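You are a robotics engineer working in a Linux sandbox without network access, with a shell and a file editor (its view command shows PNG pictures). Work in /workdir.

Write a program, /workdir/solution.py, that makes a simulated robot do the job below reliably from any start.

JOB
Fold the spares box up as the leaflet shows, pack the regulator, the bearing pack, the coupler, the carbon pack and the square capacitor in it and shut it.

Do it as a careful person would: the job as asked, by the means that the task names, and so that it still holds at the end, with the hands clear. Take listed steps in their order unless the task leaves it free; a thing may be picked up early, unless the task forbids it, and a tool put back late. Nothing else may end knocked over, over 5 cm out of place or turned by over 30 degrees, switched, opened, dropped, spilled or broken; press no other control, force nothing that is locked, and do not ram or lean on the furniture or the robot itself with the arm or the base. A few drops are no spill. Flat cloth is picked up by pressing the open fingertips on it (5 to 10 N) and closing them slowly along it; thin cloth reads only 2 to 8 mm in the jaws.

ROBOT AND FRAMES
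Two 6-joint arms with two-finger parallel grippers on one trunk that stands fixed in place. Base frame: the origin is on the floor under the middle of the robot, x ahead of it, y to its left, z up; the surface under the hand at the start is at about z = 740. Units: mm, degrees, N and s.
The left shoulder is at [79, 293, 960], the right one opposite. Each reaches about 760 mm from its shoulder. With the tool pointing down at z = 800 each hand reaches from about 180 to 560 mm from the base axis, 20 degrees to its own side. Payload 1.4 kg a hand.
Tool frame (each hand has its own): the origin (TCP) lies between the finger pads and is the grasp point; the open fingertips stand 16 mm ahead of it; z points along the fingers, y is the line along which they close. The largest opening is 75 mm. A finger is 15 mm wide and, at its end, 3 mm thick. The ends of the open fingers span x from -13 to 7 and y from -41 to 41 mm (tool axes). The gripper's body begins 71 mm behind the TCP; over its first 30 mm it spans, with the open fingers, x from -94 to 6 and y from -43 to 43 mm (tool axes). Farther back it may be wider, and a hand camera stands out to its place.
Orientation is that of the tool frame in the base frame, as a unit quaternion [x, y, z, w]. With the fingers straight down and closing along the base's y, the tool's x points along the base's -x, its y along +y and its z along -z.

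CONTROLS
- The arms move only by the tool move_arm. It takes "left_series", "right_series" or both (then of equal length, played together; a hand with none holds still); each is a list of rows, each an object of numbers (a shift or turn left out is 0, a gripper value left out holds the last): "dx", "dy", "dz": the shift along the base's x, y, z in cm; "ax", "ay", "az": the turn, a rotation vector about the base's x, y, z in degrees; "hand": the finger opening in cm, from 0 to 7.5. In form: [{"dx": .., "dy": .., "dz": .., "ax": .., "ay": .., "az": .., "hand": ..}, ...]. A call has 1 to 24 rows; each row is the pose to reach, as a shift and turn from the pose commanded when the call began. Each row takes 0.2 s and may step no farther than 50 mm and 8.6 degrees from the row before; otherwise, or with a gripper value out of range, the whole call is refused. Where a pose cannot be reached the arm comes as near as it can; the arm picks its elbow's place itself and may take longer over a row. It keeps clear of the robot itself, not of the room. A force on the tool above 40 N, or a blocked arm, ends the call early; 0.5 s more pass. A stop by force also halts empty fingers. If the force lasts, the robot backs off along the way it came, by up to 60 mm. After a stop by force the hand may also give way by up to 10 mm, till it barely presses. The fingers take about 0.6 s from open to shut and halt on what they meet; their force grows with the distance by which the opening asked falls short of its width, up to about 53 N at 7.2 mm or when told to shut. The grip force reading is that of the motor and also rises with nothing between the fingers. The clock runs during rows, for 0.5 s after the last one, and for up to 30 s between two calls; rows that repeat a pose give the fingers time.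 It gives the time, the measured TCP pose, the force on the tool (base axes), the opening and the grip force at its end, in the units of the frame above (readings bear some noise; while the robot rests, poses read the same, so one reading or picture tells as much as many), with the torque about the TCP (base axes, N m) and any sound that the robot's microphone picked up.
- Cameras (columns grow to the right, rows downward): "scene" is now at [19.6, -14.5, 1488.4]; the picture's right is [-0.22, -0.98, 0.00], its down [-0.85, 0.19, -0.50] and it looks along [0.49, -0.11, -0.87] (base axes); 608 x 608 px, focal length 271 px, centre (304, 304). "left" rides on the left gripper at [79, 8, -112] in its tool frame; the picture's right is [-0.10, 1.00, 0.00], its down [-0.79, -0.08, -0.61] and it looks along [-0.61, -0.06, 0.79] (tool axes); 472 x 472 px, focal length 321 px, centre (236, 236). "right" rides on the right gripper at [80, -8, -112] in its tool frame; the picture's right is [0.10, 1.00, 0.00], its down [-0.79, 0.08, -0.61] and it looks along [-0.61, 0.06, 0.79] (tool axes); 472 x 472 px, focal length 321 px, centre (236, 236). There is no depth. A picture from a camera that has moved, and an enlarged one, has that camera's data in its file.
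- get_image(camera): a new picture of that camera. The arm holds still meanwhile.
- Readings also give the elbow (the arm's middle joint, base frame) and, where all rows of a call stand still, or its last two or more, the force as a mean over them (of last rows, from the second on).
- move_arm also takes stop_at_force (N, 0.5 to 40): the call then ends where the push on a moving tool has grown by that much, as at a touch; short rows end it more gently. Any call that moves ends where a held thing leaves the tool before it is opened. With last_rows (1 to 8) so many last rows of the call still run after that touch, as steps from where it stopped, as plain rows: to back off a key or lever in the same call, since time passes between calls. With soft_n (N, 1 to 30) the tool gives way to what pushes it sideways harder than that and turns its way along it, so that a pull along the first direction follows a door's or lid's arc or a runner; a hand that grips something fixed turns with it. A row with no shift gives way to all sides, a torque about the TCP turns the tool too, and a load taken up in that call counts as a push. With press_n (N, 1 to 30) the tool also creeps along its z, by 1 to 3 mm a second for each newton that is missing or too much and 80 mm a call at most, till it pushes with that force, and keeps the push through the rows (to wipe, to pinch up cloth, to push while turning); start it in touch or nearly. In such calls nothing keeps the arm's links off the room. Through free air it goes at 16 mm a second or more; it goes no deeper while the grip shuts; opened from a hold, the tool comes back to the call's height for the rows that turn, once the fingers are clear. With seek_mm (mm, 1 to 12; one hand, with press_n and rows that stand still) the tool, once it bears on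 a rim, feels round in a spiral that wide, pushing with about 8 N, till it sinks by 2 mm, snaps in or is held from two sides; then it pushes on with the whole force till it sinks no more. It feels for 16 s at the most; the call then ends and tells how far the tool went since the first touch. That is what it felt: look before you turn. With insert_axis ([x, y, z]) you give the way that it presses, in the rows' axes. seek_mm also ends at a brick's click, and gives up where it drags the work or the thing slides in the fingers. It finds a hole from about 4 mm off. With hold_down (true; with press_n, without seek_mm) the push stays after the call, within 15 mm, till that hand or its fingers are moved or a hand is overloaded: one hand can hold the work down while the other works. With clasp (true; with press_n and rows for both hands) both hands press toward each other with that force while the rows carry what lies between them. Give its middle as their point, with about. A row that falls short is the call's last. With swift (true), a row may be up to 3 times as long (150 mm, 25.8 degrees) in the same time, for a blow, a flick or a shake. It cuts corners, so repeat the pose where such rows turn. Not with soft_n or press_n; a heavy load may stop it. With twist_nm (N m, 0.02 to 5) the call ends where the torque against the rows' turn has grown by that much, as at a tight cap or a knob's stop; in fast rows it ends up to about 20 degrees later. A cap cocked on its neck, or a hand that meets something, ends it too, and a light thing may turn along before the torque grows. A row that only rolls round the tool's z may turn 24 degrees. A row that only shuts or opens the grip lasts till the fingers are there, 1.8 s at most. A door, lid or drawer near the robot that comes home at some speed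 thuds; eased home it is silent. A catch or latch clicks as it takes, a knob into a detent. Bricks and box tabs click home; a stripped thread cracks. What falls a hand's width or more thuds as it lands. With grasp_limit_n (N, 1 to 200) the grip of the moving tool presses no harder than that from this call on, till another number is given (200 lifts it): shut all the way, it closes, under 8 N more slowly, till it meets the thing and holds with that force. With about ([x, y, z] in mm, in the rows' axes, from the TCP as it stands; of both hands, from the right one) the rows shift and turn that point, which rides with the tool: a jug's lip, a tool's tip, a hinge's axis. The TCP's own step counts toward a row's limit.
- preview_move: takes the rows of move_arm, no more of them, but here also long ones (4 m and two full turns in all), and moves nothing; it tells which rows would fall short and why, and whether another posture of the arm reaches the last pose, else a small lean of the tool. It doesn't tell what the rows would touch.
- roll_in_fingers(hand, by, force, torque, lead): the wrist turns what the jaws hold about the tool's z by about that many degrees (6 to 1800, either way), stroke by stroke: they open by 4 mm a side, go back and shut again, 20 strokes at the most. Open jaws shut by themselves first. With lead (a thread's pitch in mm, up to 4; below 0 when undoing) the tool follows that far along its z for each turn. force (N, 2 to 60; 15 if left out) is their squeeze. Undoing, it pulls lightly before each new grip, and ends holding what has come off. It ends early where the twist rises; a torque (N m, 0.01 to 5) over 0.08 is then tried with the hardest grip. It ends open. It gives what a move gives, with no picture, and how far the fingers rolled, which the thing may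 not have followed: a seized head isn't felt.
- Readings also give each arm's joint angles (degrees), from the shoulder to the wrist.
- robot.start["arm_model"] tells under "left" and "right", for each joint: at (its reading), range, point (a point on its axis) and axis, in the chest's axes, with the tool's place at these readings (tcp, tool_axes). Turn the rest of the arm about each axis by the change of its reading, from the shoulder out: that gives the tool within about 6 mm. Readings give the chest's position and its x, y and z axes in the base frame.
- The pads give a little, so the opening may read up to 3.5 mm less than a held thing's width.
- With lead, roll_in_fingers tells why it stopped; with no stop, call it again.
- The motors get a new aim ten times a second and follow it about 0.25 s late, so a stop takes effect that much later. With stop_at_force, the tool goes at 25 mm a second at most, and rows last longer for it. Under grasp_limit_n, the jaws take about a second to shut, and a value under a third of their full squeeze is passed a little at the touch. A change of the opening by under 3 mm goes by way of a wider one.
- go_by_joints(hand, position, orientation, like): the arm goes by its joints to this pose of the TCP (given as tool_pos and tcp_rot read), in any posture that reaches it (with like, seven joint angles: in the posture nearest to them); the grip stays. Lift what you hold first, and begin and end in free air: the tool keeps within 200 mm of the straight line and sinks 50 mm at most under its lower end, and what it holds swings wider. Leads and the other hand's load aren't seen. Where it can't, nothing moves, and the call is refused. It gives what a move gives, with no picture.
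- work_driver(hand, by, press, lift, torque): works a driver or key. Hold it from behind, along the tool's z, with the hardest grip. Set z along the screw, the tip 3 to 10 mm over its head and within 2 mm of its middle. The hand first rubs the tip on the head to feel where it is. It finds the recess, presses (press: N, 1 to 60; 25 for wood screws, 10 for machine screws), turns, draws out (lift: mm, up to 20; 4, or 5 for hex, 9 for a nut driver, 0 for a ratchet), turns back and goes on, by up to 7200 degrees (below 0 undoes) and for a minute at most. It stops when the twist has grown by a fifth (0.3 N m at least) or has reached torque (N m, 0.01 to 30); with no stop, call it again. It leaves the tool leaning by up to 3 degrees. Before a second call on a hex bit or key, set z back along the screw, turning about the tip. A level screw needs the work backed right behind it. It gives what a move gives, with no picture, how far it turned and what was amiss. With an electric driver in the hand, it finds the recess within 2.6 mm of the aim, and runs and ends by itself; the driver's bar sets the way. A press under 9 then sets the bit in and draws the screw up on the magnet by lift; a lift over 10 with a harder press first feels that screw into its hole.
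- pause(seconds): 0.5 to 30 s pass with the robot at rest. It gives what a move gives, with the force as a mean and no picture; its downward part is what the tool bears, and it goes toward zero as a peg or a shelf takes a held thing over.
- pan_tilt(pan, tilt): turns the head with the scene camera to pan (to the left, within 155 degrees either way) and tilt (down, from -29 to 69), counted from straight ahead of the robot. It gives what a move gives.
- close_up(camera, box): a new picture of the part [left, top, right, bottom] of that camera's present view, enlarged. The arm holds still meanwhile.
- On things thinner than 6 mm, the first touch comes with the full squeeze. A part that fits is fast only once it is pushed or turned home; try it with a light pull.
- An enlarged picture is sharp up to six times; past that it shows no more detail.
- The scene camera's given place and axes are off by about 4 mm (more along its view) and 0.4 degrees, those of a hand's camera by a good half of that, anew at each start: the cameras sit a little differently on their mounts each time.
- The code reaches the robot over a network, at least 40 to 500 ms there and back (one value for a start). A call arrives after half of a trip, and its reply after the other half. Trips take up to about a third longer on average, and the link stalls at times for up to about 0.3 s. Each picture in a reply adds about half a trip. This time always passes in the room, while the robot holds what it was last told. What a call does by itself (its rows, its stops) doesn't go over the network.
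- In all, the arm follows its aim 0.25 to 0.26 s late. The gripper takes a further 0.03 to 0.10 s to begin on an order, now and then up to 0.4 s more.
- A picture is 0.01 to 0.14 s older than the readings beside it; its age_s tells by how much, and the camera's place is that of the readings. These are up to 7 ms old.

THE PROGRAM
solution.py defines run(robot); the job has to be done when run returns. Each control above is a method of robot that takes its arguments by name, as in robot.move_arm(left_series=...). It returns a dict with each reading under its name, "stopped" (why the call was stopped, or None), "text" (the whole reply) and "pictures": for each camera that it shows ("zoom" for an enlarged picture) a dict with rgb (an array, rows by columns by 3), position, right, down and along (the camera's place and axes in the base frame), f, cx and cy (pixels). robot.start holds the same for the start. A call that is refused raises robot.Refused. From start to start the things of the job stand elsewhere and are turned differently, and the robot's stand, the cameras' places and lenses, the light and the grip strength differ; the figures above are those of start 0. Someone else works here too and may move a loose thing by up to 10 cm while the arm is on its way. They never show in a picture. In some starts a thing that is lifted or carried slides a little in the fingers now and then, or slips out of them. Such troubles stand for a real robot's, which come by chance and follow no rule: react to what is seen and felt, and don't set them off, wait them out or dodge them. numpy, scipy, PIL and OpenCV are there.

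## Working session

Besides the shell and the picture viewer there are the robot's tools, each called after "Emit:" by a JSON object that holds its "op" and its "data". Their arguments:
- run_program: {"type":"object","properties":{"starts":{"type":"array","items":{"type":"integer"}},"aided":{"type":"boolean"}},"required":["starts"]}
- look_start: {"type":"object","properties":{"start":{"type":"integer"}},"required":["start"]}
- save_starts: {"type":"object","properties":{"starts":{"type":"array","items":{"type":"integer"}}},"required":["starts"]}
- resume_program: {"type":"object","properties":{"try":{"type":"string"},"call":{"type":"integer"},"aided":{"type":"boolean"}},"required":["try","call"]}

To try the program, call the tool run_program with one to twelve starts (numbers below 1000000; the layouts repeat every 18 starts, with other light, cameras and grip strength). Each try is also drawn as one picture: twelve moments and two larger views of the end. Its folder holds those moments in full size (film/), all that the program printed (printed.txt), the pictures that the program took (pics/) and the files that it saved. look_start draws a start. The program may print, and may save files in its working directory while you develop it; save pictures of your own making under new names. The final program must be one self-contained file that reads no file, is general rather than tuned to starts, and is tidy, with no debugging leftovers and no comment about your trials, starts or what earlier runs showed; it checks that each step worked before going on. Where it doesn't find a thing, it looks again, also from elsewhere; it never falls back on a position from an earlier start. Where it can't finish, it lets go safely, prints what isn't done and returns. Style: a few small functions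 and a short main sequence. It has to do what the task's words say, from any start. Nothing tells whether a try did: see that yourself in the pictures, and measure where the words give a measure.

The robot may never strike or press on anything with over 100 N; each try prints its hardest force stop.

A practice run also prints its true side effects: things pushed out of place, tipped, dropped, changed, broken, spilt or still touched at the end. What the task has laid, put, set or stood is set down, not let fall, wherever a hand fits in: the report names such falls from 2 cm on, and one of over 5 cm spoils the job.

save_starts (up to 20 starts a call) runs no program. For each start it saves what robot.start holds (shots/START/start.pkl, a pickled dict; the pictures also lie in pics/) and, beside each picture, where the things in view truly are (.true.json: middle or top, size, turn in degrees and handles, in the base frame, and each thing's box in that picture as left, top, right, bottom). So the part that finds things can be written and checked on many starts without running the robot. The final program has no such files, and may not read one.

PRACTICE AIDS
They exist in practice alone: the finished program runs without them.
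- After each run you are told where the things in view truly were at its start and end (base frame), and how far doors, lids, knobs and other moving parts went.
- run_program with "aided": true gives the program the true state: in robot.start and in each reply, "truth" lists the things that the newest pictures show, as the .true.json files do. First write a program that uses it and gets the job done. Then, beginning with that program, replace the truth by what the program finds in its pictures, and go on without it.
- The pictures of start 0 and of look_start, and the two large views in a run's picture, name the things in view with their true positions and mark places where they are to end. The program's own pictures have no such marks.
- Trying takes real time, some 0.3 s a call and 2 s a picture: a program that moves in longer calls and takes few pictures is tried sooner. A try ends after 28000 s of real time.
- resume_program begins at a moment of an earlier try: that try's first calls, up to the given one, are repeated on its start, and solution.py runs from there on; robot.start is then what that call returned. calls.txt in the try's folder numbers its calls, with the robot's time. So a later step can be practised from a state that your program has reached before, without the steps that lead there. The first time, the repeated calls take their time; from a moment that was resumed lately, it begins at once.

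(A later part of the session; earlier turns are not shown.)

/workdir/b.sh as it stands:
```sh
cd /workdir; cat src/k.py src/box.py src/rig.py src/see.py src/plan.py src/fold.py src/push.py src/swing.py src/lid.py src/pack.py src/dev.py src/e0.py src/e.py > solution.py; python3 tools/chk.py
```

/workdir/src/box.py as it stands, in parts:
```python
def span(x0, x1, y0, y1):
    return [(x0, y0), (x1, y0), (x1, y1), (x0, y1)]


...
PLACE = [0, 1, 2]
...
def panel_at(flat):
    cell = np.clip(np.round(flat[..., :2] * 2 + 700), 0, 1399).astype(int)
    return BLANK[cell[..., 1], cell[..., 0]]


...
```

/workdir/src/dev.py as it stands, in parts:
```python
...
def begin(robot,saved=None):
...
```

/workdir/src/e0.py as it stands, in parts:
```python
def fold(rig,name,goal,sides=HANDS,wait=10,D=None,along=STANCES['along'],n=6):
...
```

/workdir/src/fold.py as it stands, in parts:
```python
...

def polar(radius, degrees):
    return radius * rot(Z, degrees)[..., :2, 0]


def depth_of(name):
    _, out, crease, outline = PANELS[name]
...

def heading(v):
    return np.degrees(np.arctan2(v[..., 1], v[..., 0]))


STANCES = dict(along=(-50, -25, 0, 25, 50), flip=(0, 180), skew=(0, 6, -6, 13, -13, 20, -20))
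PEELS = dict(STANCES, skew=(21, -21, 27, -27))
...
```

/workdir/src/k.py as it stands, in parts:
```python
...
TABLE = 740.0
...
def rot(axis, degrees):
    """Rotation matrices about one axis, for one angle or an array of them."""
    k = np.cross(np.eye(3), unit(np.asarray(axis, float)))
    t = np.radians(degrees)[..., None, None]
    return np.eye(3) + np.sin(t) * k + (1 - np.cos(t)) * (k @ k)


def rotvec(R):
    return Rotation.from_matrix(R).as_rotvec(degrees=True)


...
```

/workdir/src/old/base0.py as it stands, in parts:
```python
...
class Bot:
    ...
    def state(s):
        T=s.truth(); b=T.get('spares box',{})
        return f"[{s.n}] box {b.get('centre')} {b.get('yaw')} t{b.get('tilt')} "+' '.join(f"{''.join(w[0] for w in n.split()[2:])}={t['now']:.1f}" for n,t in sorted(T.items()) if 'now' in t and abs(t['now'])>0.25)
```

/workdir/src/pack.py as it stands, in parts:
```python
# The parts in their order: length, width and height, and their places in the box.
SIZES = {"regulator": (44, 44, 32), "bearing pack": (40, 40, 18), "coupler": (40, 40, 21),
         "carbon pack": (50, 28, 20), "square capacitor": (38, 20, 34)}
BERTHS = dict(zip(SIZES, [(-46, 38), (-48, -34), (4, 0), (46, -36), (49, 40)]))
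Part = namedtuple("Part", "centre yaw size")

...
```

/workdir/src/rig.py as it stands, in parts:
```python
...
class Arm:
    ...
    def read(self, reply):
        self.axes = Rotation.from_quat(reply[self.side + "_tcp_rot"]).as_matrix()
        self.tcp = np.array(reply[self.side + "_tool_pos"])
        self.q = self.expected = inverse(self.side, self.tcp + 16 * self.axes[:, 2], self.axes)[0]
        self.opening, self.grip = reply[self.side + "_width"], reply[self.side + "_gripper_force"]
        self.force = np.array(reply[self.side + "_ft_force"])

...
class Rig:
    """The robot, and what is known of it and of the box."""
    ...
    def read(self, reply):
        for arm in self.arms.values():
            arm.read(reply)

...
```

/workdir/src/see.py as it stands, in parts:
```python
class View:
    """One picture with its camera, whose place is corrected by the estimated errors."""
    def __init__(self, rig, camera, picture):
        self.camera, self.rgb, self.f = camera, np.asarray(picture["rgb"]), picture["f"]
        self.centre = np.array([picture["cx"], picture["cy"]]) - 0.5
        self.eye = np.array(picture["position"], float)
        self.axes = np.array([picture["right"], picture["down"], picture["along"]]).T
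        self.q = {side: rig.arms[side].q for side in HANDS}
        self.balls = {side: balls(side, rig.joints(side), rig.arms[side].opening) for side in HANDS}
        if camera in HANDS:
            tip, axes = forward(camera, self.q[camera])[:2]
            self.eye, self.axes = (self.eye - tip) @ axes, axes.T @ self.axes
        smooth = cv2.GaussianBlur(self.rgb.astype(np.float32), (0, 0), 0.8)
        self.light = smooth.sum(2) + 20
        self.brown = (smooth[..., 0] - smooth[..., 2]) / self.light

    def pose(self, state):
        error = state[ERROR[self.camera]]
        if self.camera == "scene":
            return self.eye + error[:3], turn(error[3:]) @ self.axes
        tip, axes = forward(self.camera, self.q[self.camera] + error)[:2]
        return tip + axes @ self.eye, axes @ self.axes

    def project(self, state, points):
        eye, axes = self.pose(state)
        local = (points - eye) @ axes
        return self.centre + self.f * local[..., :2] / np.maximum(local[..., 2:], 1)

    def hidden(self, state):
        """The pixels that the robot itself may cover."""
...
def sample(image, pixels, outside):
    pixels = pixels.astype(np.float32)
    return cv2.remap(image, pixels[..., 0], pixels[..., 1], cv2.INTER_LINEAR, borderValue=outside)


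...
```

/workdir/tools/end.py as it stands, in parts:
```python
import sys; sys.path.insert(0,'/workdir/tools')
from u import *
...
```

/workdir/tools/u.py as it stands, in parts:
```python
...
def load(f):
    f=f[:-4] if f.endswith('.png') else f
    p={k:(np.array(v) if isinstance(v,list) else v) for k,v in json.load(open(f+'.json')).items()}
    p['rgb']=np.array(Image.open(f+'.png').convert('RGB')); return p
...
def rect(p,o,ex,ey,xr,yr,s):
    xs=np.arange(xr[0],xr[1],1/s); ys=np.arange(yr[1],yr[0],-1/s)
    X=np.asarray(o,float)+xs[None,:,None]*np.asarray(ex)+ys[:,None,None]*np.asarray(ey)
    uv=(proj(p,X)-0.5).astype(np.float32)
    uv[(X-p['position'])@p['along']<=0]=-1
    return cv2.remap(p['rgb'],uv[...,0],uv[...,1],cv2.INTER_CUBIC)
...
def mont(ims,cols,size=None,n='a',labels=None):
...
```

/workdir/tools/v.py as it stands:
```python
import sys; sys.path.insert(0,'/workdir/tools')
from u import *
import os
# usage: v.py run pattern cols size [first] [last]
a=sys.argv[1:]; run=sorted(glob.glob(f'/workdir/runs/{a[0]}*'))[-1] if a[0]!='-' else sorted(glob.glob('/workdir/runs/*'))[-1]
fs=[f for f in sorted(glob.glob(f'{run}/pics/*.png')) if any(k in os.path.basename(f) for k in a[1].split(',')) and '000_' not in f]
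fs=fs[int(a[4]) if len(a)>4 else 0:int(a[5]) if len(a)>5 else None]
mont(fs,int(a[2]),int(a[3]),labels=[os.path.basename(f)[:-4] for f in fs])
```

View /workdir/view/a.png

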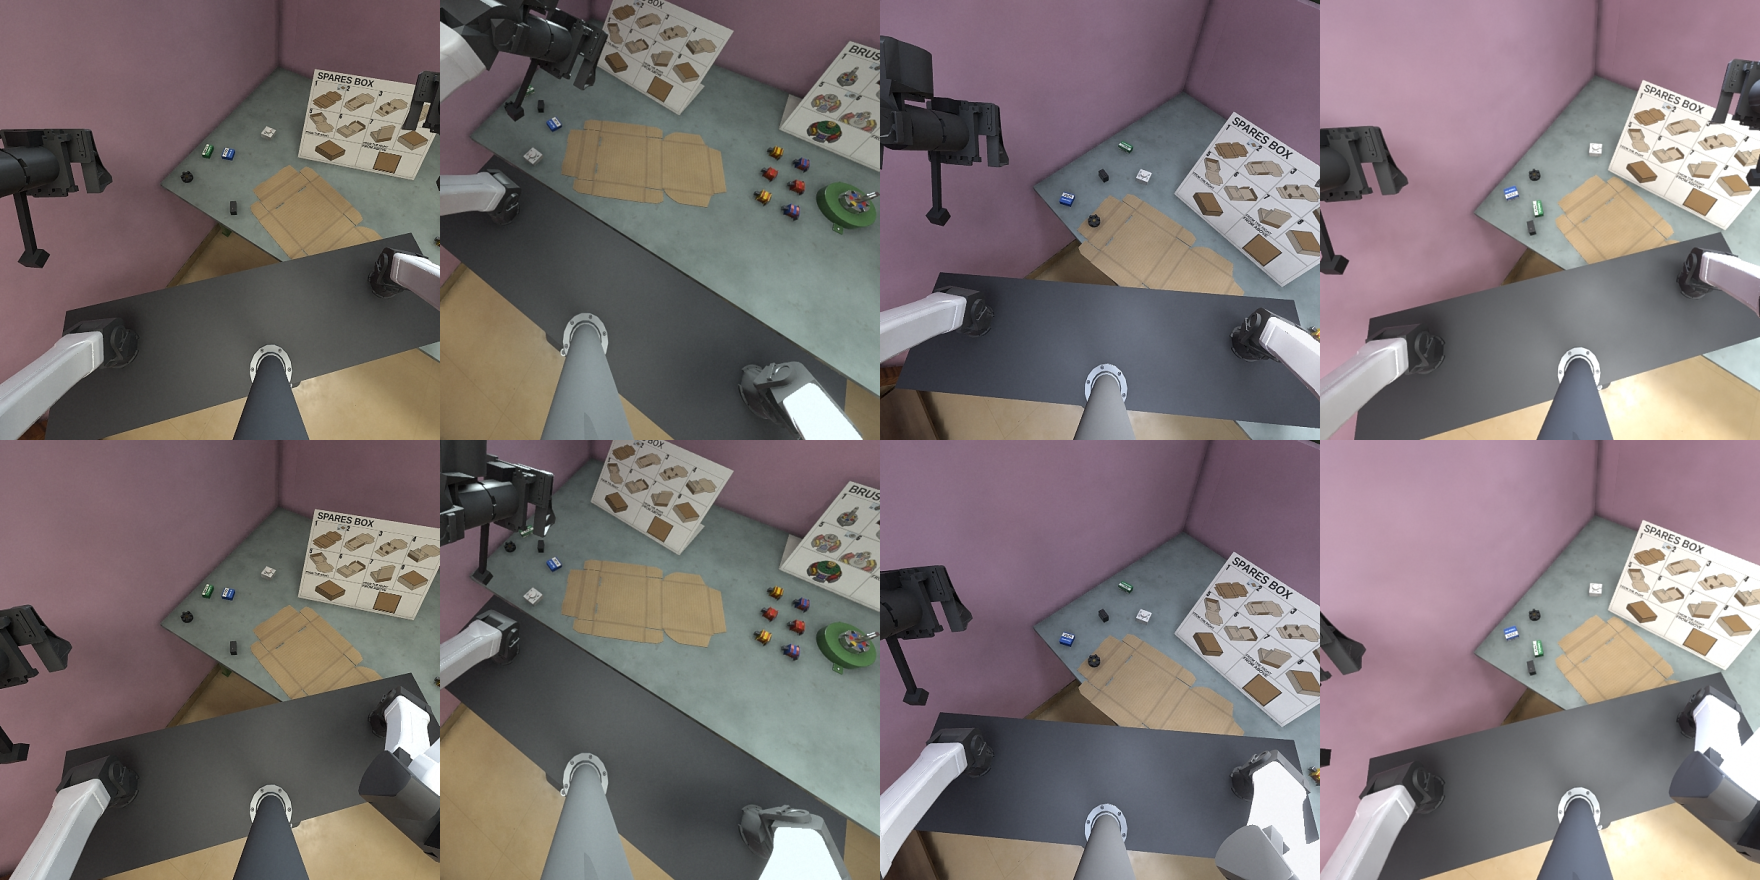

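```bash
cd /workdir; python3 -c "
import sys; sys.path.insert(0,'tools')
from u import *
F=lambda s:sorted(glob.glob(f'runs/070_start{s}/pics/*.png'))
mont([load(F(s)[i])['rgb'][204:404,204:404] for i in range(5,10) for s in (0,2,3,4,5,6,7,8)],8)
"; cp view/a.png view/b.png; ls runs/061*/pics | grep -E 'left|right' | grep png | tail -12 | tr '\n' ' '; python3 tools/v.py 068 left,right 4 360 0 4
```

```text
508_right.png 521_right.png 531_right.png 543_left.png 552_right.png 561_left.png 571_right.png 581_left.png 590_left.png 
```

View /workdir/view/b.png

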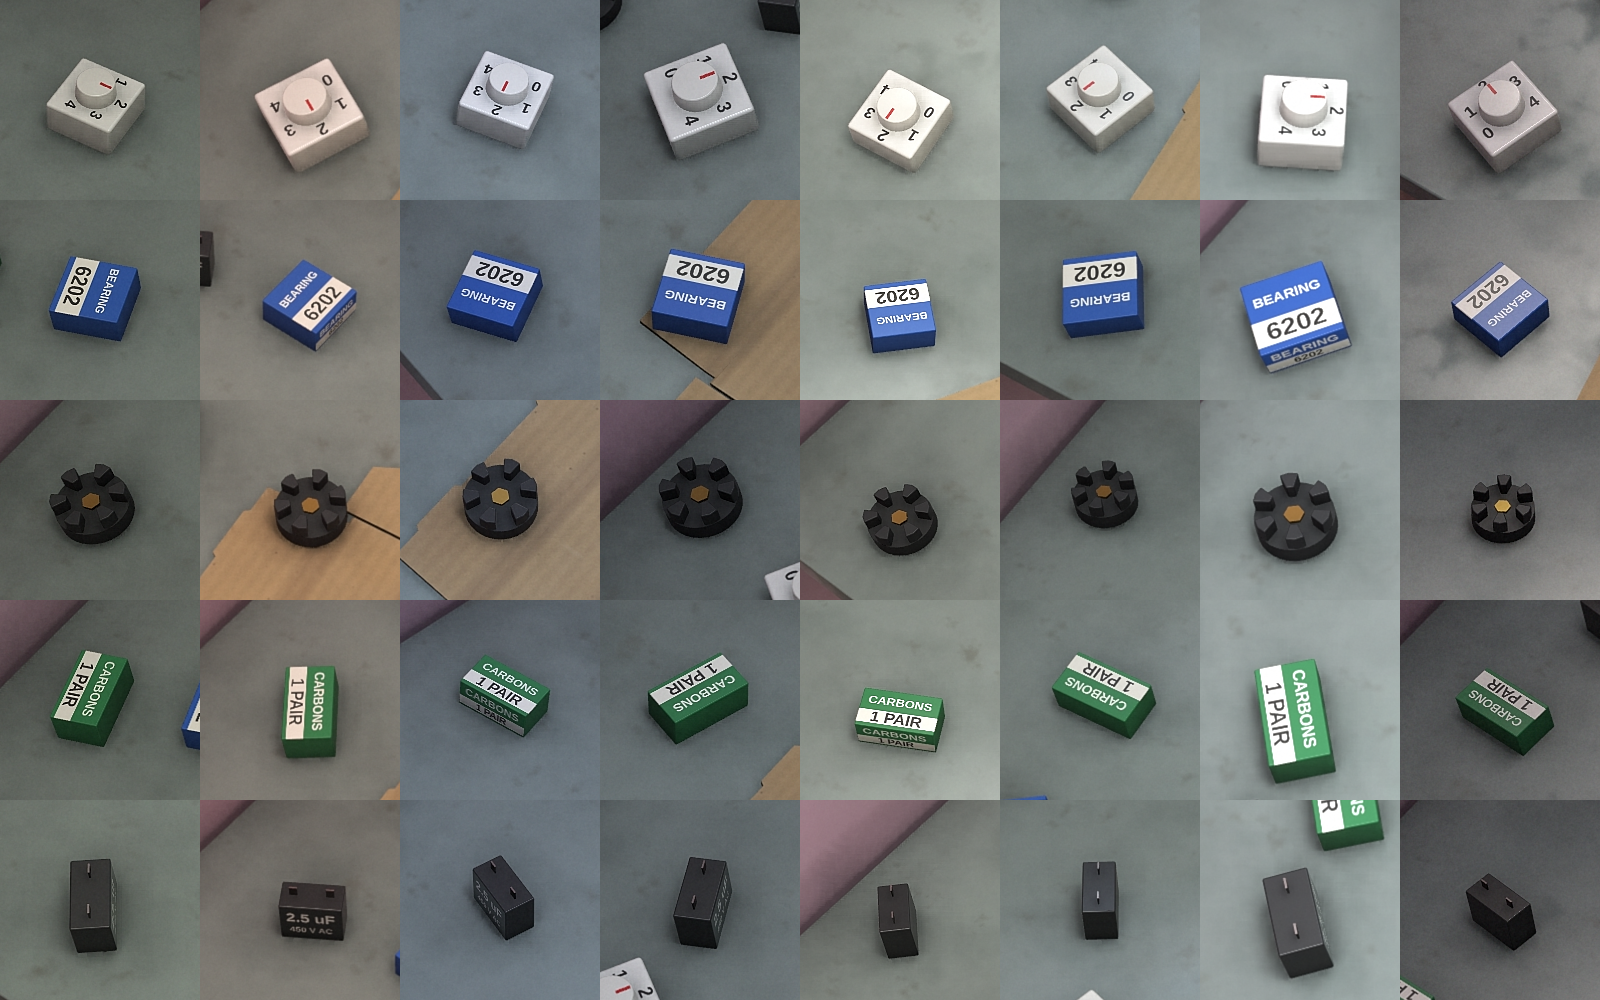

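View /workdir/view/a.png

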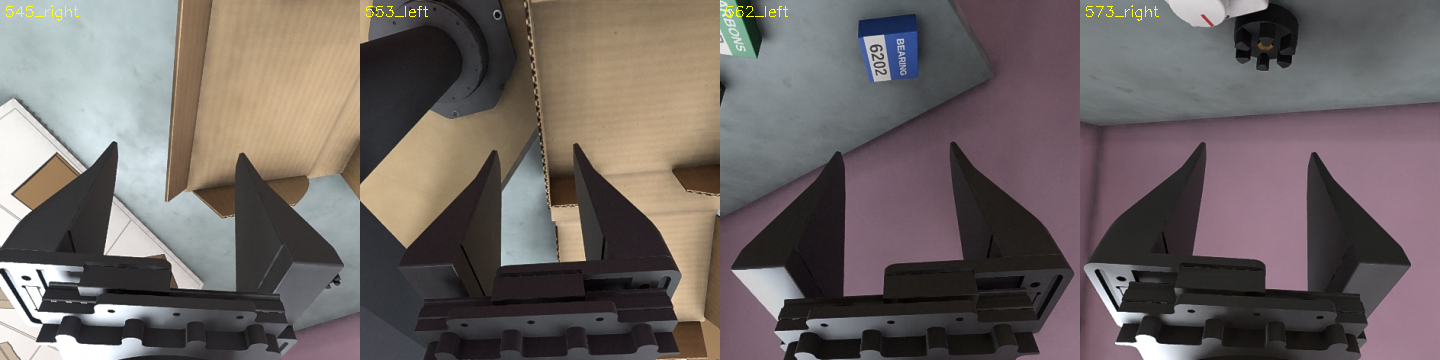

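```bash
cd /workdir
cat > /tmp/t.py <<'E'
import sys; sys.path.insert(0,'/workdir/tools')
from u import *
ims=[]
for s in (0,1,2,3,5,8):
    p=load(sorted(glob.glob(f'/workdir/runs/070_start{s}/pics/*scene.png'))[-1])
    im=rect(p,[0,0,740],[0,-1,0],[1,0,0],(-800,1200),(-300,1200),1/5)
    L=np.log(cv2.GaussianBlur(im.astype(np.float32),(0,0),1)+8)
    g=L[...,1]-(L[...,0]*.6+L[...,2]*.4); w=L[...,0]-L[...,2]
    f=lambda v,a,b:np.repeat((np.clip((v-a)/(b-a),0,1)*255).astype(np.uint8)[...,None],3,2)
    q=np.quantile(g[im.sum(2)>0],.9); print(s,q,np.median(w[abs(g-q)<.01]))
    ims+=[im,f(g-q,-.1,.05),f(w,-.3,.6)]
mont(ims,6,330)
E
python3 /tmp/t.py
```

```text
0 0.056453608 0.011813641
1 0.07361221 -0.064235926
2 0.0014906675 0.0
3 0.019555569 -0.13942838
5 0.04652333 0.009203434
8 0.0048163384 0.0
```

View /workdir/view/a.png

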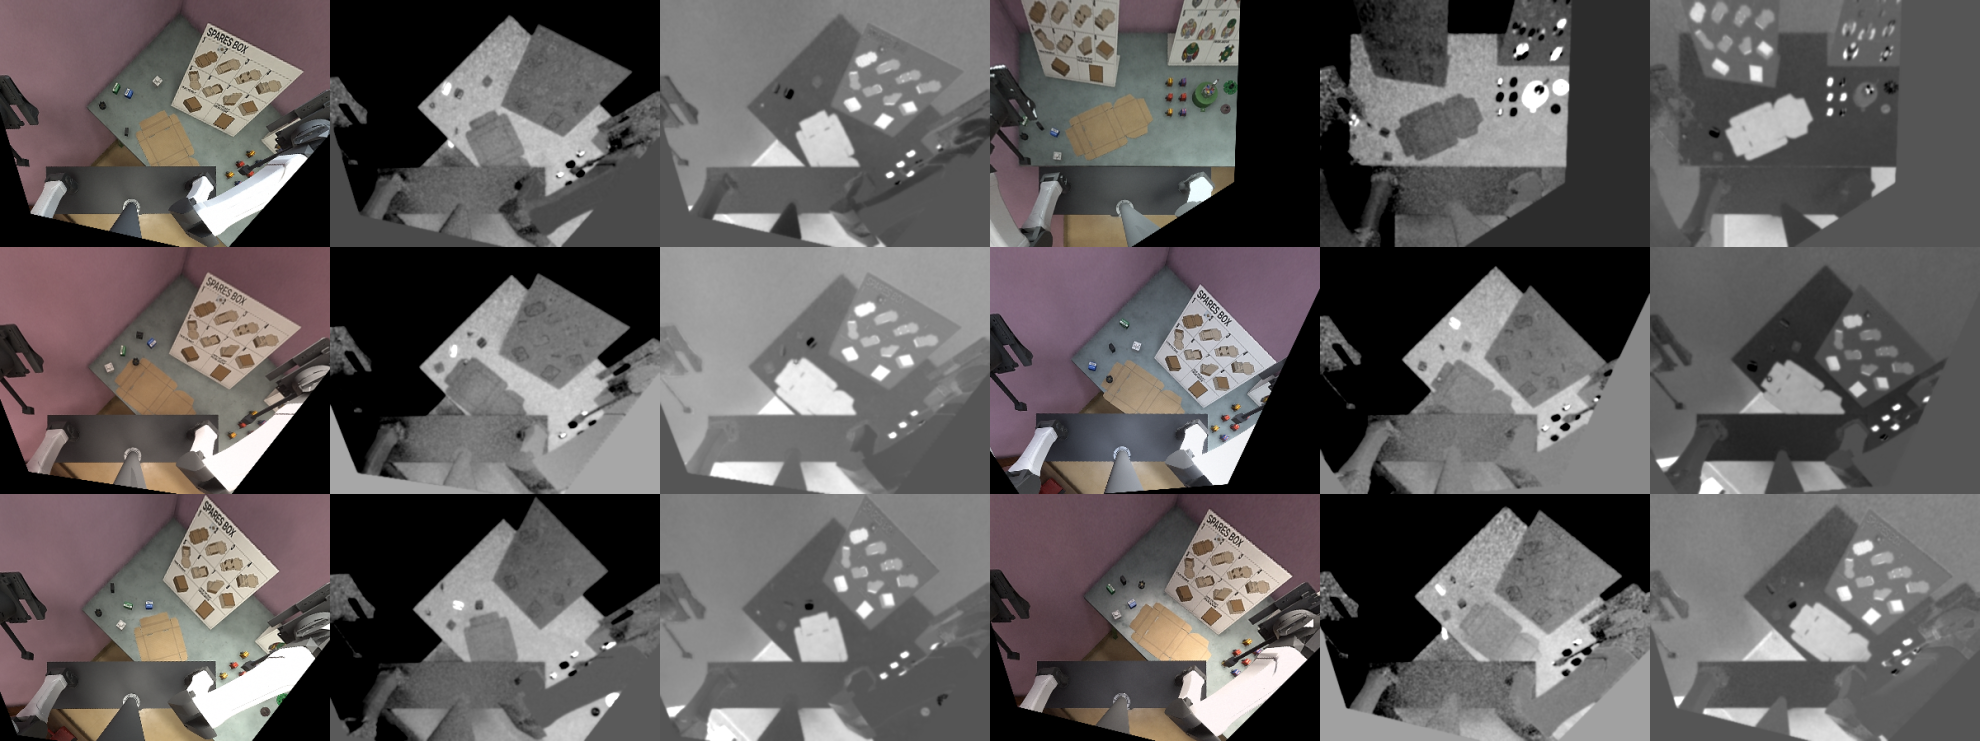

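```bash
cd /workdir; cat > src/survey.py <<'E'


def grid(low, high, cell, height=TABLE):
    x, y = np.mgrid[low[0]:high[0]:cell, low[1]:high[1]:cell]
    return np.dstack([x, y, np.full(x.shape, height)])


def seen_on(view, state, points):
    """The logarithms of the colours that a picture shows at a grid of points, and where it shows any."""
    pixels = view.project(state, points)
    return np.log(sample(view.smooth, pixels, 0) + 8), sample(view.hidden(state), pixels, 1) == 0


def opened(mask, size):
    return cv2.morphologyEx(mask.astype(np.uint8), cv2.MORPH_OPEN, np.ones((size, size))) > 0


def largest(mask):
    labels = cv2.connectedComponents(mask.astype(np.uint8))[1]
    return mask & (labels == np.bincount(labels[mask], minlength=1).argmax())


def inwards(mask):
    return cv2.distanceTransform(mask.astype(np.uint8), cv2.DIST_L2, 5)


CELL = 4
MAP = grid((-200, -1000), (1200, 1000), CELL)


class Room:
    """The table as the head sees it: its near edge, its walls, the card, and whatever else stands on it."""

    def __init__(self, view, state):
        colour, self.known = seen_on(view, state, MAP)
        red, green, blue = cv2.GaussianBlur(colour, (0, 0), 1).transpose(2, 0, 1)
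        near = self.known & (MAP[..., 0] > 200) & (np.hypot(MAP[..., 0], MAP[..., 1]) < 800)
        bare = near & (red - green < np.quantile((red - green)[near], 0.2))
        redder, browner = (shade - np.median(shade[bare]) for shade in (red - green, red - blue))
        seeds = 1 * opened(abs(redder) < 0.045, 3) + 2 * opened(abs(redder) > 0.08, 2)
        regions = cv2.watershed(np.exp(colour).clip(0, 255).astype(np.uint8), np.where(self.known, seeds, 2).astype(np.int32))
        self.bare = opened(regions == 1, 3)
        self.square_up(MAP[self.bare & largest(opened(self.bare | self.known & (browner > 0.35) | (regions < 0), 1))])
        self.card = largest(opened(self.known & (browner > 0.3) & (self.inside_edge(MAP) > 8) & (self.off_walls(MAP) > 8), 3))
        self.parts, self.clear = {}, np.full(self.bare.shape, 999.0)

    def square_up(self, cells):
        """Find the rectangle whose sides the bare table follows farthest."""
        ways = rot(Z, np.arange(0, 360, 0.5)) @ X
        ahead = cells[::2] @ ways.T
        ends = np.sort(ahead, axis=0)[-8]
        length = (ahead > ends - 12).sum(0) * 2 * CELL**2 / 12
        sides = np.arange(0, 720, 180) + length.reshape(4, -1).sum(0).argmax()
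        front = sides[ends[sides].argmin()]
        self.edge = ways[front], ends[front]
        self.walls = [(ways[i], ends[i]) for i in sides if i != front and length[i] > 300]

    def chart(self, covered):
        """Note how far each cell is from the things that must be left alone."""
        taken = opened(self.known & ~self.bare & ~covered & (self.inside_edge(MAP) > 12) & (self.off_walls(MAP) > 12), 5)
        self.clear = CELL * (inwards(~taken) - inwards(taken))

    def inside_edge(self, points):
        return self.edge[1] - points @ self.edge[0]

    def off_walls(self, points):
        return np.min([end - points @ way for way, end in self.walls + [(Z, 3000)]], axis=0)

    def distance(self, points):
        """The distance to the walls and to other things, taken to rise at 60 degrees from where they are seen to begin."""
        cell = np.clip(np.round((points - MAP[0, 0])[..., :2] / CELL), 0, np.subtract(self.clear.shape, 1)).astype(int)
        return np.minimum(self.off_walls(points), 0.87 * self.clear[cell[..., 0], cell[..., 1]] + 0.5 * (points[..., 2] - TABLE))

    def things(self):
        parts = list(self.parts.values())
        return (np.array([part.centre for part in parts]),
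                np.array([np.hypot(*part.size[:2]) / 2 - 4 for part in parts])) if parts else None


def find_blank(room):
    """The place and turn at which the flat blank covers the most card and the least bare table."""
    found, worth = [], (room.card * 1.0 - room.bare).astype(np.float32)
    for yaw in np.arange(-180, 180, 2) + heading(room.edge[0]) % 360:
        shape = panel_at(grid((-340, -340), (341, 341), CELL) @ rot(Z, yaw)) >= 0
        cover = cv2.filter2D(worth, -1, shape.astype(np.float32), borderType=cv2.BORDER_CONSTANT)
        found.append((cover.max(), *MAP.reshape(-1, 3)[cover.argmax(), :2], yaw))
    return max(found)[1:]


# The parts in their order: length, width and height of the body, colour, and place in the box.
Kind = namedtuple("Kind", "size colour berth")
KINDS = {"regulator": Kind((44, 44, 21), "white", (-46, 38)), "bearing pack": Kind((40, 40, 18), "blue", (-48, -34)),
         "coupler": Kind((40, 40, 17), "black", (4, 0)), "carbon pack": Kind((50, 28, 20), "green", (46, -36)),
         "square capacitor": Kind((38, 20, 28), "black", (49, 40))}
Part = namedtuple("Part", "centre yaw size")


def corners_of(name, part):
    ring = polar(0.5, np.arange(0, 360, 15)) if name == "coupler" else span(-0.5, 0.5, -0.5, 0.5)
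    return part.centre + np.array([(x, y, z) for x, y in ring for z in (-0.5, 0.5)]) * part.size @ rot(Z, part.yaw).T


def likeness(colour, cell, tint):
    """How much each cell of a map looks like a part of this colour, from 0 to 1."""
    red, green, blue = colour.transpose(2, 0, 1)
    lighter = green - cv2.medianBlur((green * 45).astype(np.uint8), int(60 / cell) * 2 + 1) / 45
    grey = np.interp(np.ptp(colour, axis=2), (0.3, 0.42), (1, 0))
    return {"white": np.interp(lighter, (0.05, 0.2), (0, 1)) * grey, "black": np.interp(lighter, (-0.45, -0.2), (1, 0)) * grey,
            "blue": np.interp(np.minimum(blue - green, 3 * (green - red)), (0.18, 0.35), (0, 1)),
            "green": np.interp(green - np.maximum(red, blue), (0.1, 0.22), (0, 1))}[tint]


def edge_ways(image, strong):
    """For each cell, how sharp an edge runs there, split by the way that it faces."""
    dx, dy = np.gradient(np.atleast_3d(image), axis=(0, 1))
    ways = np.dstack([(dx * dx - dy * dy).sum(2), 2 * (dx * dy).sum(2)])
    return ways / (np.linalg.norm(ways, axis=2, keepdims=True) + strong**2)


def stencil(name, part, eye, cell, half):
    """What a part looks like in a level map through its middle: its outline's edges, and its colour inside but not around."""
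    sight = corners_of(name, part) - eye
    spots = (eye + sight * (part.centre[2] - eye[2]) / sight[:, 2:] - part.centre)[:, 1::-1] / cell + half
    shape = np.zeros((2 * half + 1,) * 2, np.uint8)
    cv2.fillConvexPoly(shape, cv2.convexHull((spots * 16).astype(np.int32)), 1, shift=4)
    edges, around = edge_ways(cv2.GaussianBlur(shape * 1.0, (0, 0), 1), 1), (shape == 0) & (inwards(shape == 0) < 7 / cell)
    return np.dstack([edges / np.linalg.norm(edges, axis=2).sum(), shape / shape.sum() - around / around.sum()])


def find_part(rig, view, name, about, radius, cell=1.0):
    """How well a part fits, from 0 to 1, where it fits best near a point of the table, and that place."""
    size, half, slack = KINDS[name].size, int(52 / cell), int(14 / cell)
    points = grid(about - radius - 70, about + radius + 70, cell, TABLE + size[2] / 2)
    colour, known = seen_on(view, rig.state, points)
    marks = np.dstack([edge_ways(colour, 0.06), likeness(colour, cell, KINDS[name].colour)]) * known[..., None]
    blobs = cv2.GaussianBlur(marks[..., 2], (0, 0), 11 / cell) - cv2.GaussianBlur(marks[..., 2], (0, 0), 24 / cell)
    blobs *= (np.linalg.norm((points - about)[..., :2], axis=2) < radius) & (rig.room.inside_edge(points) > 0)
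    peaks = np.argwhere((blobs == cv2.dilate(blobs, np.ones((slack, slack)))) & (blobs > max(0.05, 0.4 * blobs.max())))
    found, eye = [(0, None)], view.pose(rig.state)[0]
    for (i, j), yaw in product(peaks, [0] if name == "coupler" else range(0, 90 if size[0] == size[1] else 180, int(4 * cell))):
        near = marks[i - half - slack:i + half + slack + 1, j - half - slack:j + half + slack + 1]
        shape = stencil(name, Part(points[i, j], yaw, size), eye, cell, half)
        _, score, _, (dj, di) = cv2.minMaxLoc(cv2.matchTemplate(near.astype(np.float32), shape.astype(np.float32), cv2.TM_CCORR))
        found.append((score / 2, Part(points[i + di - slack, j + dj - slack], yaw, size)))
    return max(found, key=lambda pair: pair[0])
E
python3 - <<'E'
import re
s=open('/workdir/src/see.py').read()
s=s.replace('''        smooth = cv2.GaussianBlur(self.rgb.astype(np.float32), (0, 0), 0.8)
        self.light = smooth.sum(2) + 20
        self.brown = (smooth[..., 0] - smooth[..., 2]) / self.light
''','''        self.smooth = cv2.GaussianBlur(self.rgb.astype(np.float32), (0, 0), 0.8)
        self.light = self.smooth.sum(2) + 20
        self.brown = (self.smooth[..., 0] - self.smooth[..., 2]) / self.light
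''')
open('/workdir/src/see.py','w').write(s)
E
cat > tools/sv.py <<'E'
import sys,time,pickle; sys.path.insert(0,'/workdir/tools')
import u
from u import glob,json
for f in 'k box rig see survey'.split(): exec(open(f'/workdir/src/{f}.py').read())
ims=[]
for run in sorted(glob.glob(f'/workdir/runs/{sys.argv[1]}_*')):
    s=int(run.split('start')[1]); L={d['n']:d for d in map(json.loads,open(run+'/log.jsonl'))}
    T={t['name']:t for d in L.values() for t in d.get('truth',[])}
    class R: start=L[12]
    rig=Rig(R); t0=time.time(); v=View(rig,'scene',u.load(run+'/pics/013_scene'))
    rig.room=room=Room(v,rig.state); rig.state[PLACE]=find_blank(room)
    b=T['spares box']; print(s,'edge',round(heading(room.edge[0]),1),round(room.edge[1]),[(round(heading(w),1),round(e)) for w,e in room.walls],(rig.state[:3]-[*b['centre'][:2],b['yaw']]+180)%360-180,round(time.time()-t0,1))
    z=View(rig,'scene',u.load(run+'/pics/014_zoom'))
    cov=cv2.dilate((panel_at((MAP-[*rig.state[:2],0])@rot(Z,rig.state[2]))>=0).astype(np.uint8),np.ones((5,5)))>0
    for k,n in enumerate(KINDS):
        sc,p=find_part(rig,z,n,np.array([450,0,0.]),620,2.5)
        R.start=L[2]; z6=View(Rig(R),'scene',u.load(run+f'/pics/{5+k:03d}_zoom'))
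        s2,p2=find_part(rig,z6,n,np.array(T[n]['centre']),30)
        E=lambda p:None if p is None else np.r_[(p.centre-T[n]['centre'])[:2],(p.yaw-T[n]['yaw']+45)%90-45].round().astype(int)
        print('   ',n[:7],round(sc,2),E(p),round(s2,2),E(p2),end=' |')
        if p: cov|=np.linalg.norm((MAP-p.centre)[...,:2],axis=2)<48
    print(round(time.time()-t0,1))
    room.chart(cov)
    im=np.exp(seen_on(v,rig.state,MAP)[0]).clip(0,255).astype(np.uint8); im[room.bare,1]=200; im[room.card,2]=255; im[room.clear<0,0]=255; im[~room.known]//=3
    ims.append(im[::-1,::-1].copy())
u.mont(ims,3)
E
python3 tools/sv.py 070
```

```text
Traceback (most recent call last):
  File "/workdir/tools/sv.py", line 11, in <module>
    rig.room=room=Room(v,rig.state); rig.state[PLACE]=find_blank(room)
                                                      ~~~~~~~~~~^^^^^^
  File "<string>", line 83, in find_blank
NameError: name 'heading' is not defined
```

View /workdir/view/a.png

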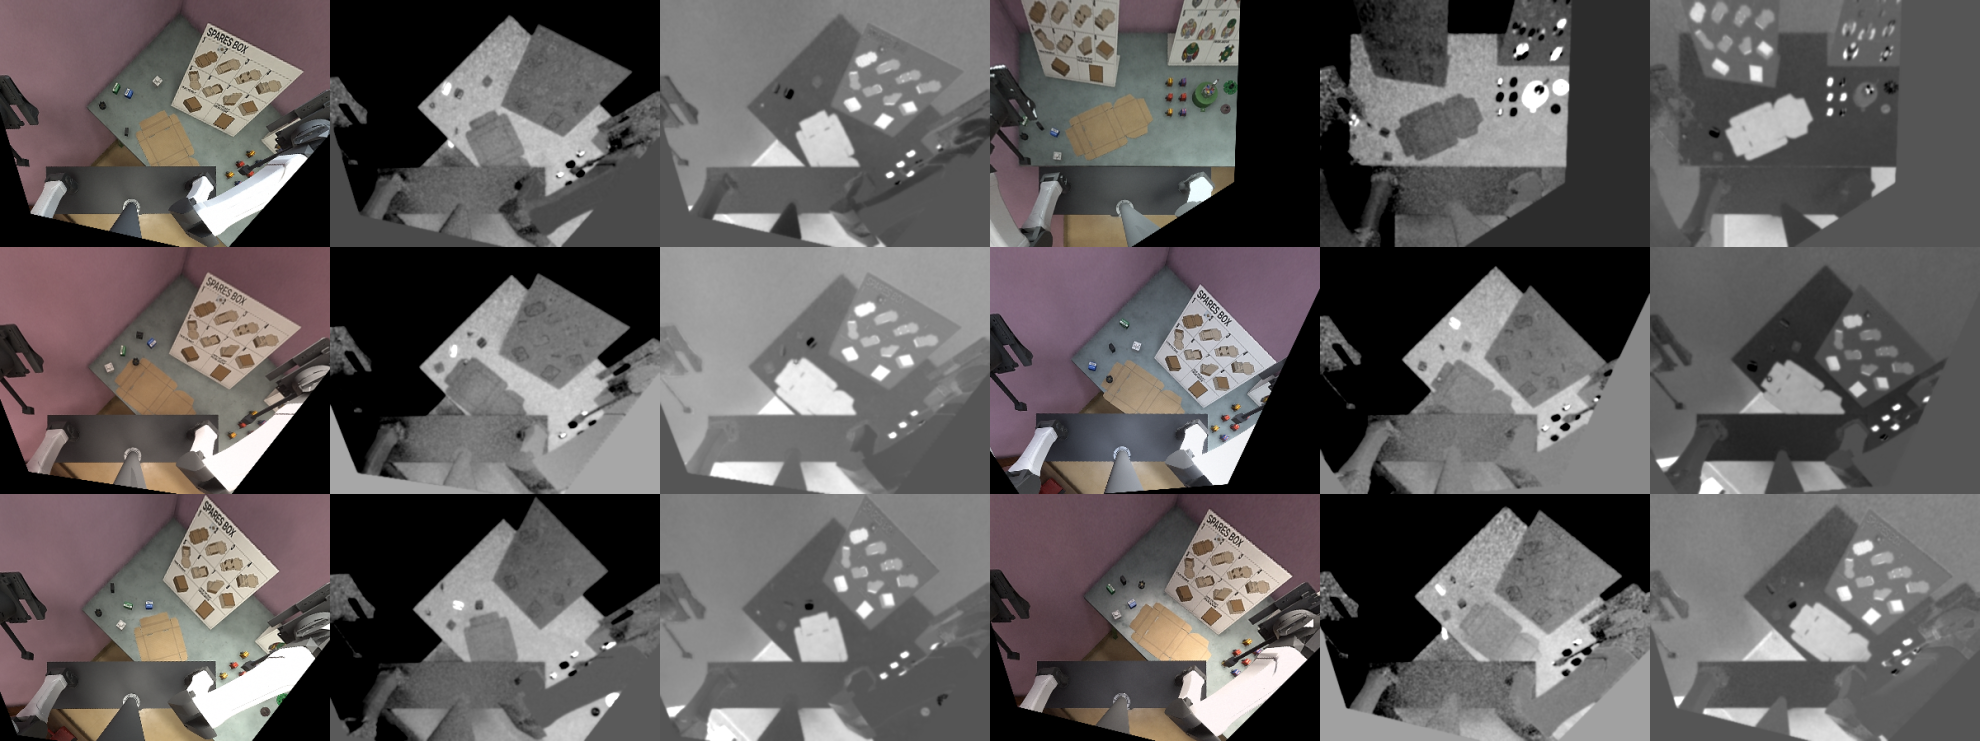

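```bash
cd /workdir; python3 - <<'E'
s=open('src/fold.py').read()
a='''def polar(radius, degrees):
    return radius * rot(Z, degrees)[..., :2, 0]


'''
b='''def heading(v):
    return np.degrees(np.arctan2(v[..., 1], v[..., 0]))


'''
assert a in s and b in s
open('src/fold.py','w').write(s.replace(a,'').replace(b,''))
k=open('src/k.py').read().replace('def rotvec(R)',a+b+'def rotvec(R)'); open('src/k.py','w').write(k)
E
python3 tools/sv.py 070
```

```text
0 edge 135.0 -187 [(np.float64(45.0), 585)] [6. 3. 1.] 2.1
    regulat 0.59 [8 6 2] 0.6 [5 6 0] |    bearing 0.59 [ 5  5 -5] 0.71 [ 5  7 -1] |    coupler 0.76 [  5   8 -31] 0.7 [  5   7 -31] |    carbon  0.68 [ 6  6 -4] 0.73 [5 6 2] |    square  0.79 [ 4  4 -1] 0.73 [2 5 1] |3.8Traceback (most recent call last):
  File "/workdir/tools/sv.py", line 10, in <module>
    rig=Rig(R); t0=time.time(); v=View(rig,'scene',u.load(run+'/pics/013_scene'))
                                                   ~~~~~~^^^^^^^^^^^^^^^^^^^^^^^
  File "/workdir/tools/u.py", line 6, in load
    p={k:(np.array(v) if isinstance(v,list) else v) for k,v in json.load(open(f+'.json')).items()}
                                                                         ~~~~^^^^^^^^^^^
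FileNotFoundError: [Errno 2] No such file or directory: '/workdir/runs/070_start1/pics/013_scene.json'
```

```bash
cd /workdir; python3 - <<'E'
s=open('tools/sv.py').read()
s=s.replace("class R: start=L[12]","N=max(L); T0=[t['name'] for t in L[3]['truth']]+[t['name'] for c in ('scene','left','right') for t in json.load(open(f'shots/{s}/pics/000_{c}.true.json'))['things']]\n    class R: start=L[N-2]").replace("'/pics/013_scene'","f'/pics/{N-1:03d}_scene'").replace("'/pics/014_zoom'","f'/pics/{N:03d}_zoom'").replace("enumerate(KINDS)","enumerate(n for n in KINDS if n in T0)").replace("(round(heading(w),1),round(e))","(round(heading(w)),round(e))")
open('tools/sv.py','w').write(s)
E
python3 tools/sv.py 070
```

```text
0 edge 135.0 -187 [(45, 585)] [6. 3. 1.] 2.6
    regulat 0.59 [8 6 2] 0.6 [5 6 0] |    bearing 0.59 [ 5  5 -5] 0.71 [ 5  7 -1] |    coupler 0.76 [  5   8 -31] 0.7 [  5   7 -31] |    carbon  0.68 [ 6  6 -4] 0.73 [5 6 2] |    square  0.79 [ 4  4 -1] 0.73 [2 5 1] |4.5Traceback (most recent call last):
  File "/workdir/tools/sv.py", line 11, in <module>
    rig=Rig(R); t0=time.time(); v=View(rig,'scene',u.load(run+f'/pics/{N-1:03d}_scene'))
                                                   ~~~~~~^^^^^^^^^^^^^^^^^^^^^^^^^^^^^^
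  File "/workdir/tools/u.py", line 6, in load
    p={k:(np.array(v) if isinstance(v,list) else v) for k,v in json.load(open(f+'.json')).items()}
                                                                         ~~~~^^^^^^^^^^^
FileNotFoundError: [Errno 2] No such file or directory: '/workdir/runs/070_start1/pics/013_scene.json'
```

```bash
cd /workdir; ls runs/070_start1/pics | grep png | tr '\n' ' '; cut -c1-60 runs/070_start1/calls.txt; cat runs/070_start1/printed.txt
```

```text
000_left.png 000_right.png 000_scene.png 004_scene.png 005_zoom.png 006_zoom.png 007_zoom.png 008_zoom.png 009_zoom.png 010_zoom.png 011_zoom.png 015_scene.png 016_zoom.png 1 2.1 s move_arm
2 6.2 s move_arm
3 6.5 s get_image
4 6.8 s close_up
5 7.1 s close_up
6 7.5 s close_up
7 7.8 s close_up
8 8.2 s close_up
9 8.5 s close_up
10 8.9 s close_up
11 10.3 s move_arm
12 12.1 s move_arm
13 12.5 s get_image
14 12.9 s close_up
```

```bash
cd /workdir; python3 - <<'E'
s=open('tools/sv.py').read()
s=s.replace("N=max(L);","N=max(L); F=sorted(glob.glob(run+'/pics/*.png'));").replace("run+f'/pics/{N-1:03d}_scene'","F[-2]").replace("run+f'/pics/{N:03d}_zoom'","F[-1]").replace("run+f'/pics/{5+k:03d}_zoom'","F[5+k]")
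open('tools/sv.py','w').write(s)
E
python3 tools/sv.py 070
```

```text
0 edge 135.0 -187 [(45, 585)] [6. 3. 1.] 2.3
    regulat 0.59 [8 6 2] 0.6 [5 6 0] |    bearing 0.59 [ 5  5 -5] 0.71 [ 5  7 -1] |    coupler 0.76 [  5   8 -31] 0.7 [  5   7 -31] |    carbon  0.68 [ 6  6 -4] 0.73 [5 6 2] |    square  0.79 [ 4  4 -1] 0.73 [2 5 1] |4.0
1 edge 179.5 -201 [(-90, 689), (0, 993)] [ 4.  -8.  -0.5] 2.3
    regulat 0.65 [ 1 -2 -4] 0.68 [ 1 -2  0] |    bearing 0.59 [ 0 -2  3] 0.72 [ 2 -3  1] |    carbon  0.55 [ 438 -999   34] 0 None |    square  0.84 [ 0 -2  7] 0.43 [ 3 -5 11] |4.2
2 edge 135.0 -153 [(45, 520)] [-3. -4.  0.] 2.1
    regulat 0.68 [-3  0 -4] 0.71 [-4 -2  0] |    bearing 0.48 [-1 -3  6] 0.6 [-2 -3  0] |    coupler 0.74 [155 -24  -6] 0.71 [ 1 -3 -6] |    carbon  0.52 [-5 -3 -3] 0.67 [-3 -2 -1] |    square  0.83 [-2 -2  4] 0.81 [-2 -2  0] |3.9
3 edge 135.0 -153 [(45, 585)] [ 7.  0. -1.] 2.9
    regulat 0.67 [10  2  1] 0.66 [ 7  2 -1] |    bearing 0.63 [4 7 4] 0.74 [5 5 0] |    coupler 0.82 [ 6  4 15] 0.72 [ 6  4 15] |    carbon  0.23 [ 11  -4 -18] 0.4 [ 14   1 -10] |    square  0.84 [6 4 4] 0.82 [6 4 0] |5.0
4 edge 135.0 -156 [(45, 532)] [ 7. -1.  1.] 2.1
    regulat 0.63 [6 1 3] 0.69 [ 5  2 -1] |    bearing 0.58 [8 1 2] 0.7 [9 1 0] |    coupler 0.77 [ 6  4 40] 0.72 [ 6  3 40] |    carbon  0.56 [7 2 4] 0.71 [7 2 0] |    square  0.8 [ 6  2 -3] 0.79 [5 2 1] |3.8
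5 edge 135.0 -144 [(45, 569)] [-1.  6.  0.] 2.1
    regulat 0.55 [-6  3 -3] 0.63 [-8  4 -1] |    bearing 0.52 [-10   6   0] 0.69 [-8  6  0] |    coupler 0.79 [-8  4 28] 0.73 [-7  4 28] |    carbon  0.53 [-6  5 -2] 0.61 [-9  5  0] |    square  0.84 [-9  6  0] 0.78 [-11   5   0] |4.3
6 edge 135.0 -195 [(45, 529)] [8. 1. 0.] 2.3
    regulat 0.59 [ 9  0 -6] 0.62 [6 1 2] |    bearing 0.58 [ 6  0 -1] 0.68 [ 8  0 -1] |    coupler 0.79 [  8   0 -36] 0.7 [  9   0 -36] |    carbon  0.57 [7 2 5] 0.69 [7 1 3] |    square  0.8 [6 2 5] 0.78 [ 7  1 -1] |4.0
7 edge 135.0 -141 [(45, 475)] [-2.  2.  1.] 2.3
    regulat 0.66 [-2  2 -1] 0.7 [-5  5  1] |    bearing 0.45 [-3  8 -8] 0.55 [-5  6  0] |    coupler 0.8 [-6  7 35] 0.73 [-5  7 35] |    carbon  0.51 [-6  4  1] 0.55 [-9  6  1] |    square  0.79 [-6  7 -3] 0.74 [-6  7 -3] |4.6
8 edge 135.0 -212 [(45, 574)] [1. 4. 0.] 2.8
    regulat 0.54 [10  6  4] 0.56 [-3  3  2] |    bearing 0.39 [-5  0 -3] 0.49 [-5  2 -1] |    coupler 0.7 [ -2   4 -44] 0.67 [ -1   3 -44] |    carbon  0.57 [-6  3  0] 0.65 [-4  3  0] |    square  0.84 [-4  4 -4] 0.77 [-3  4  2] |5.1
```

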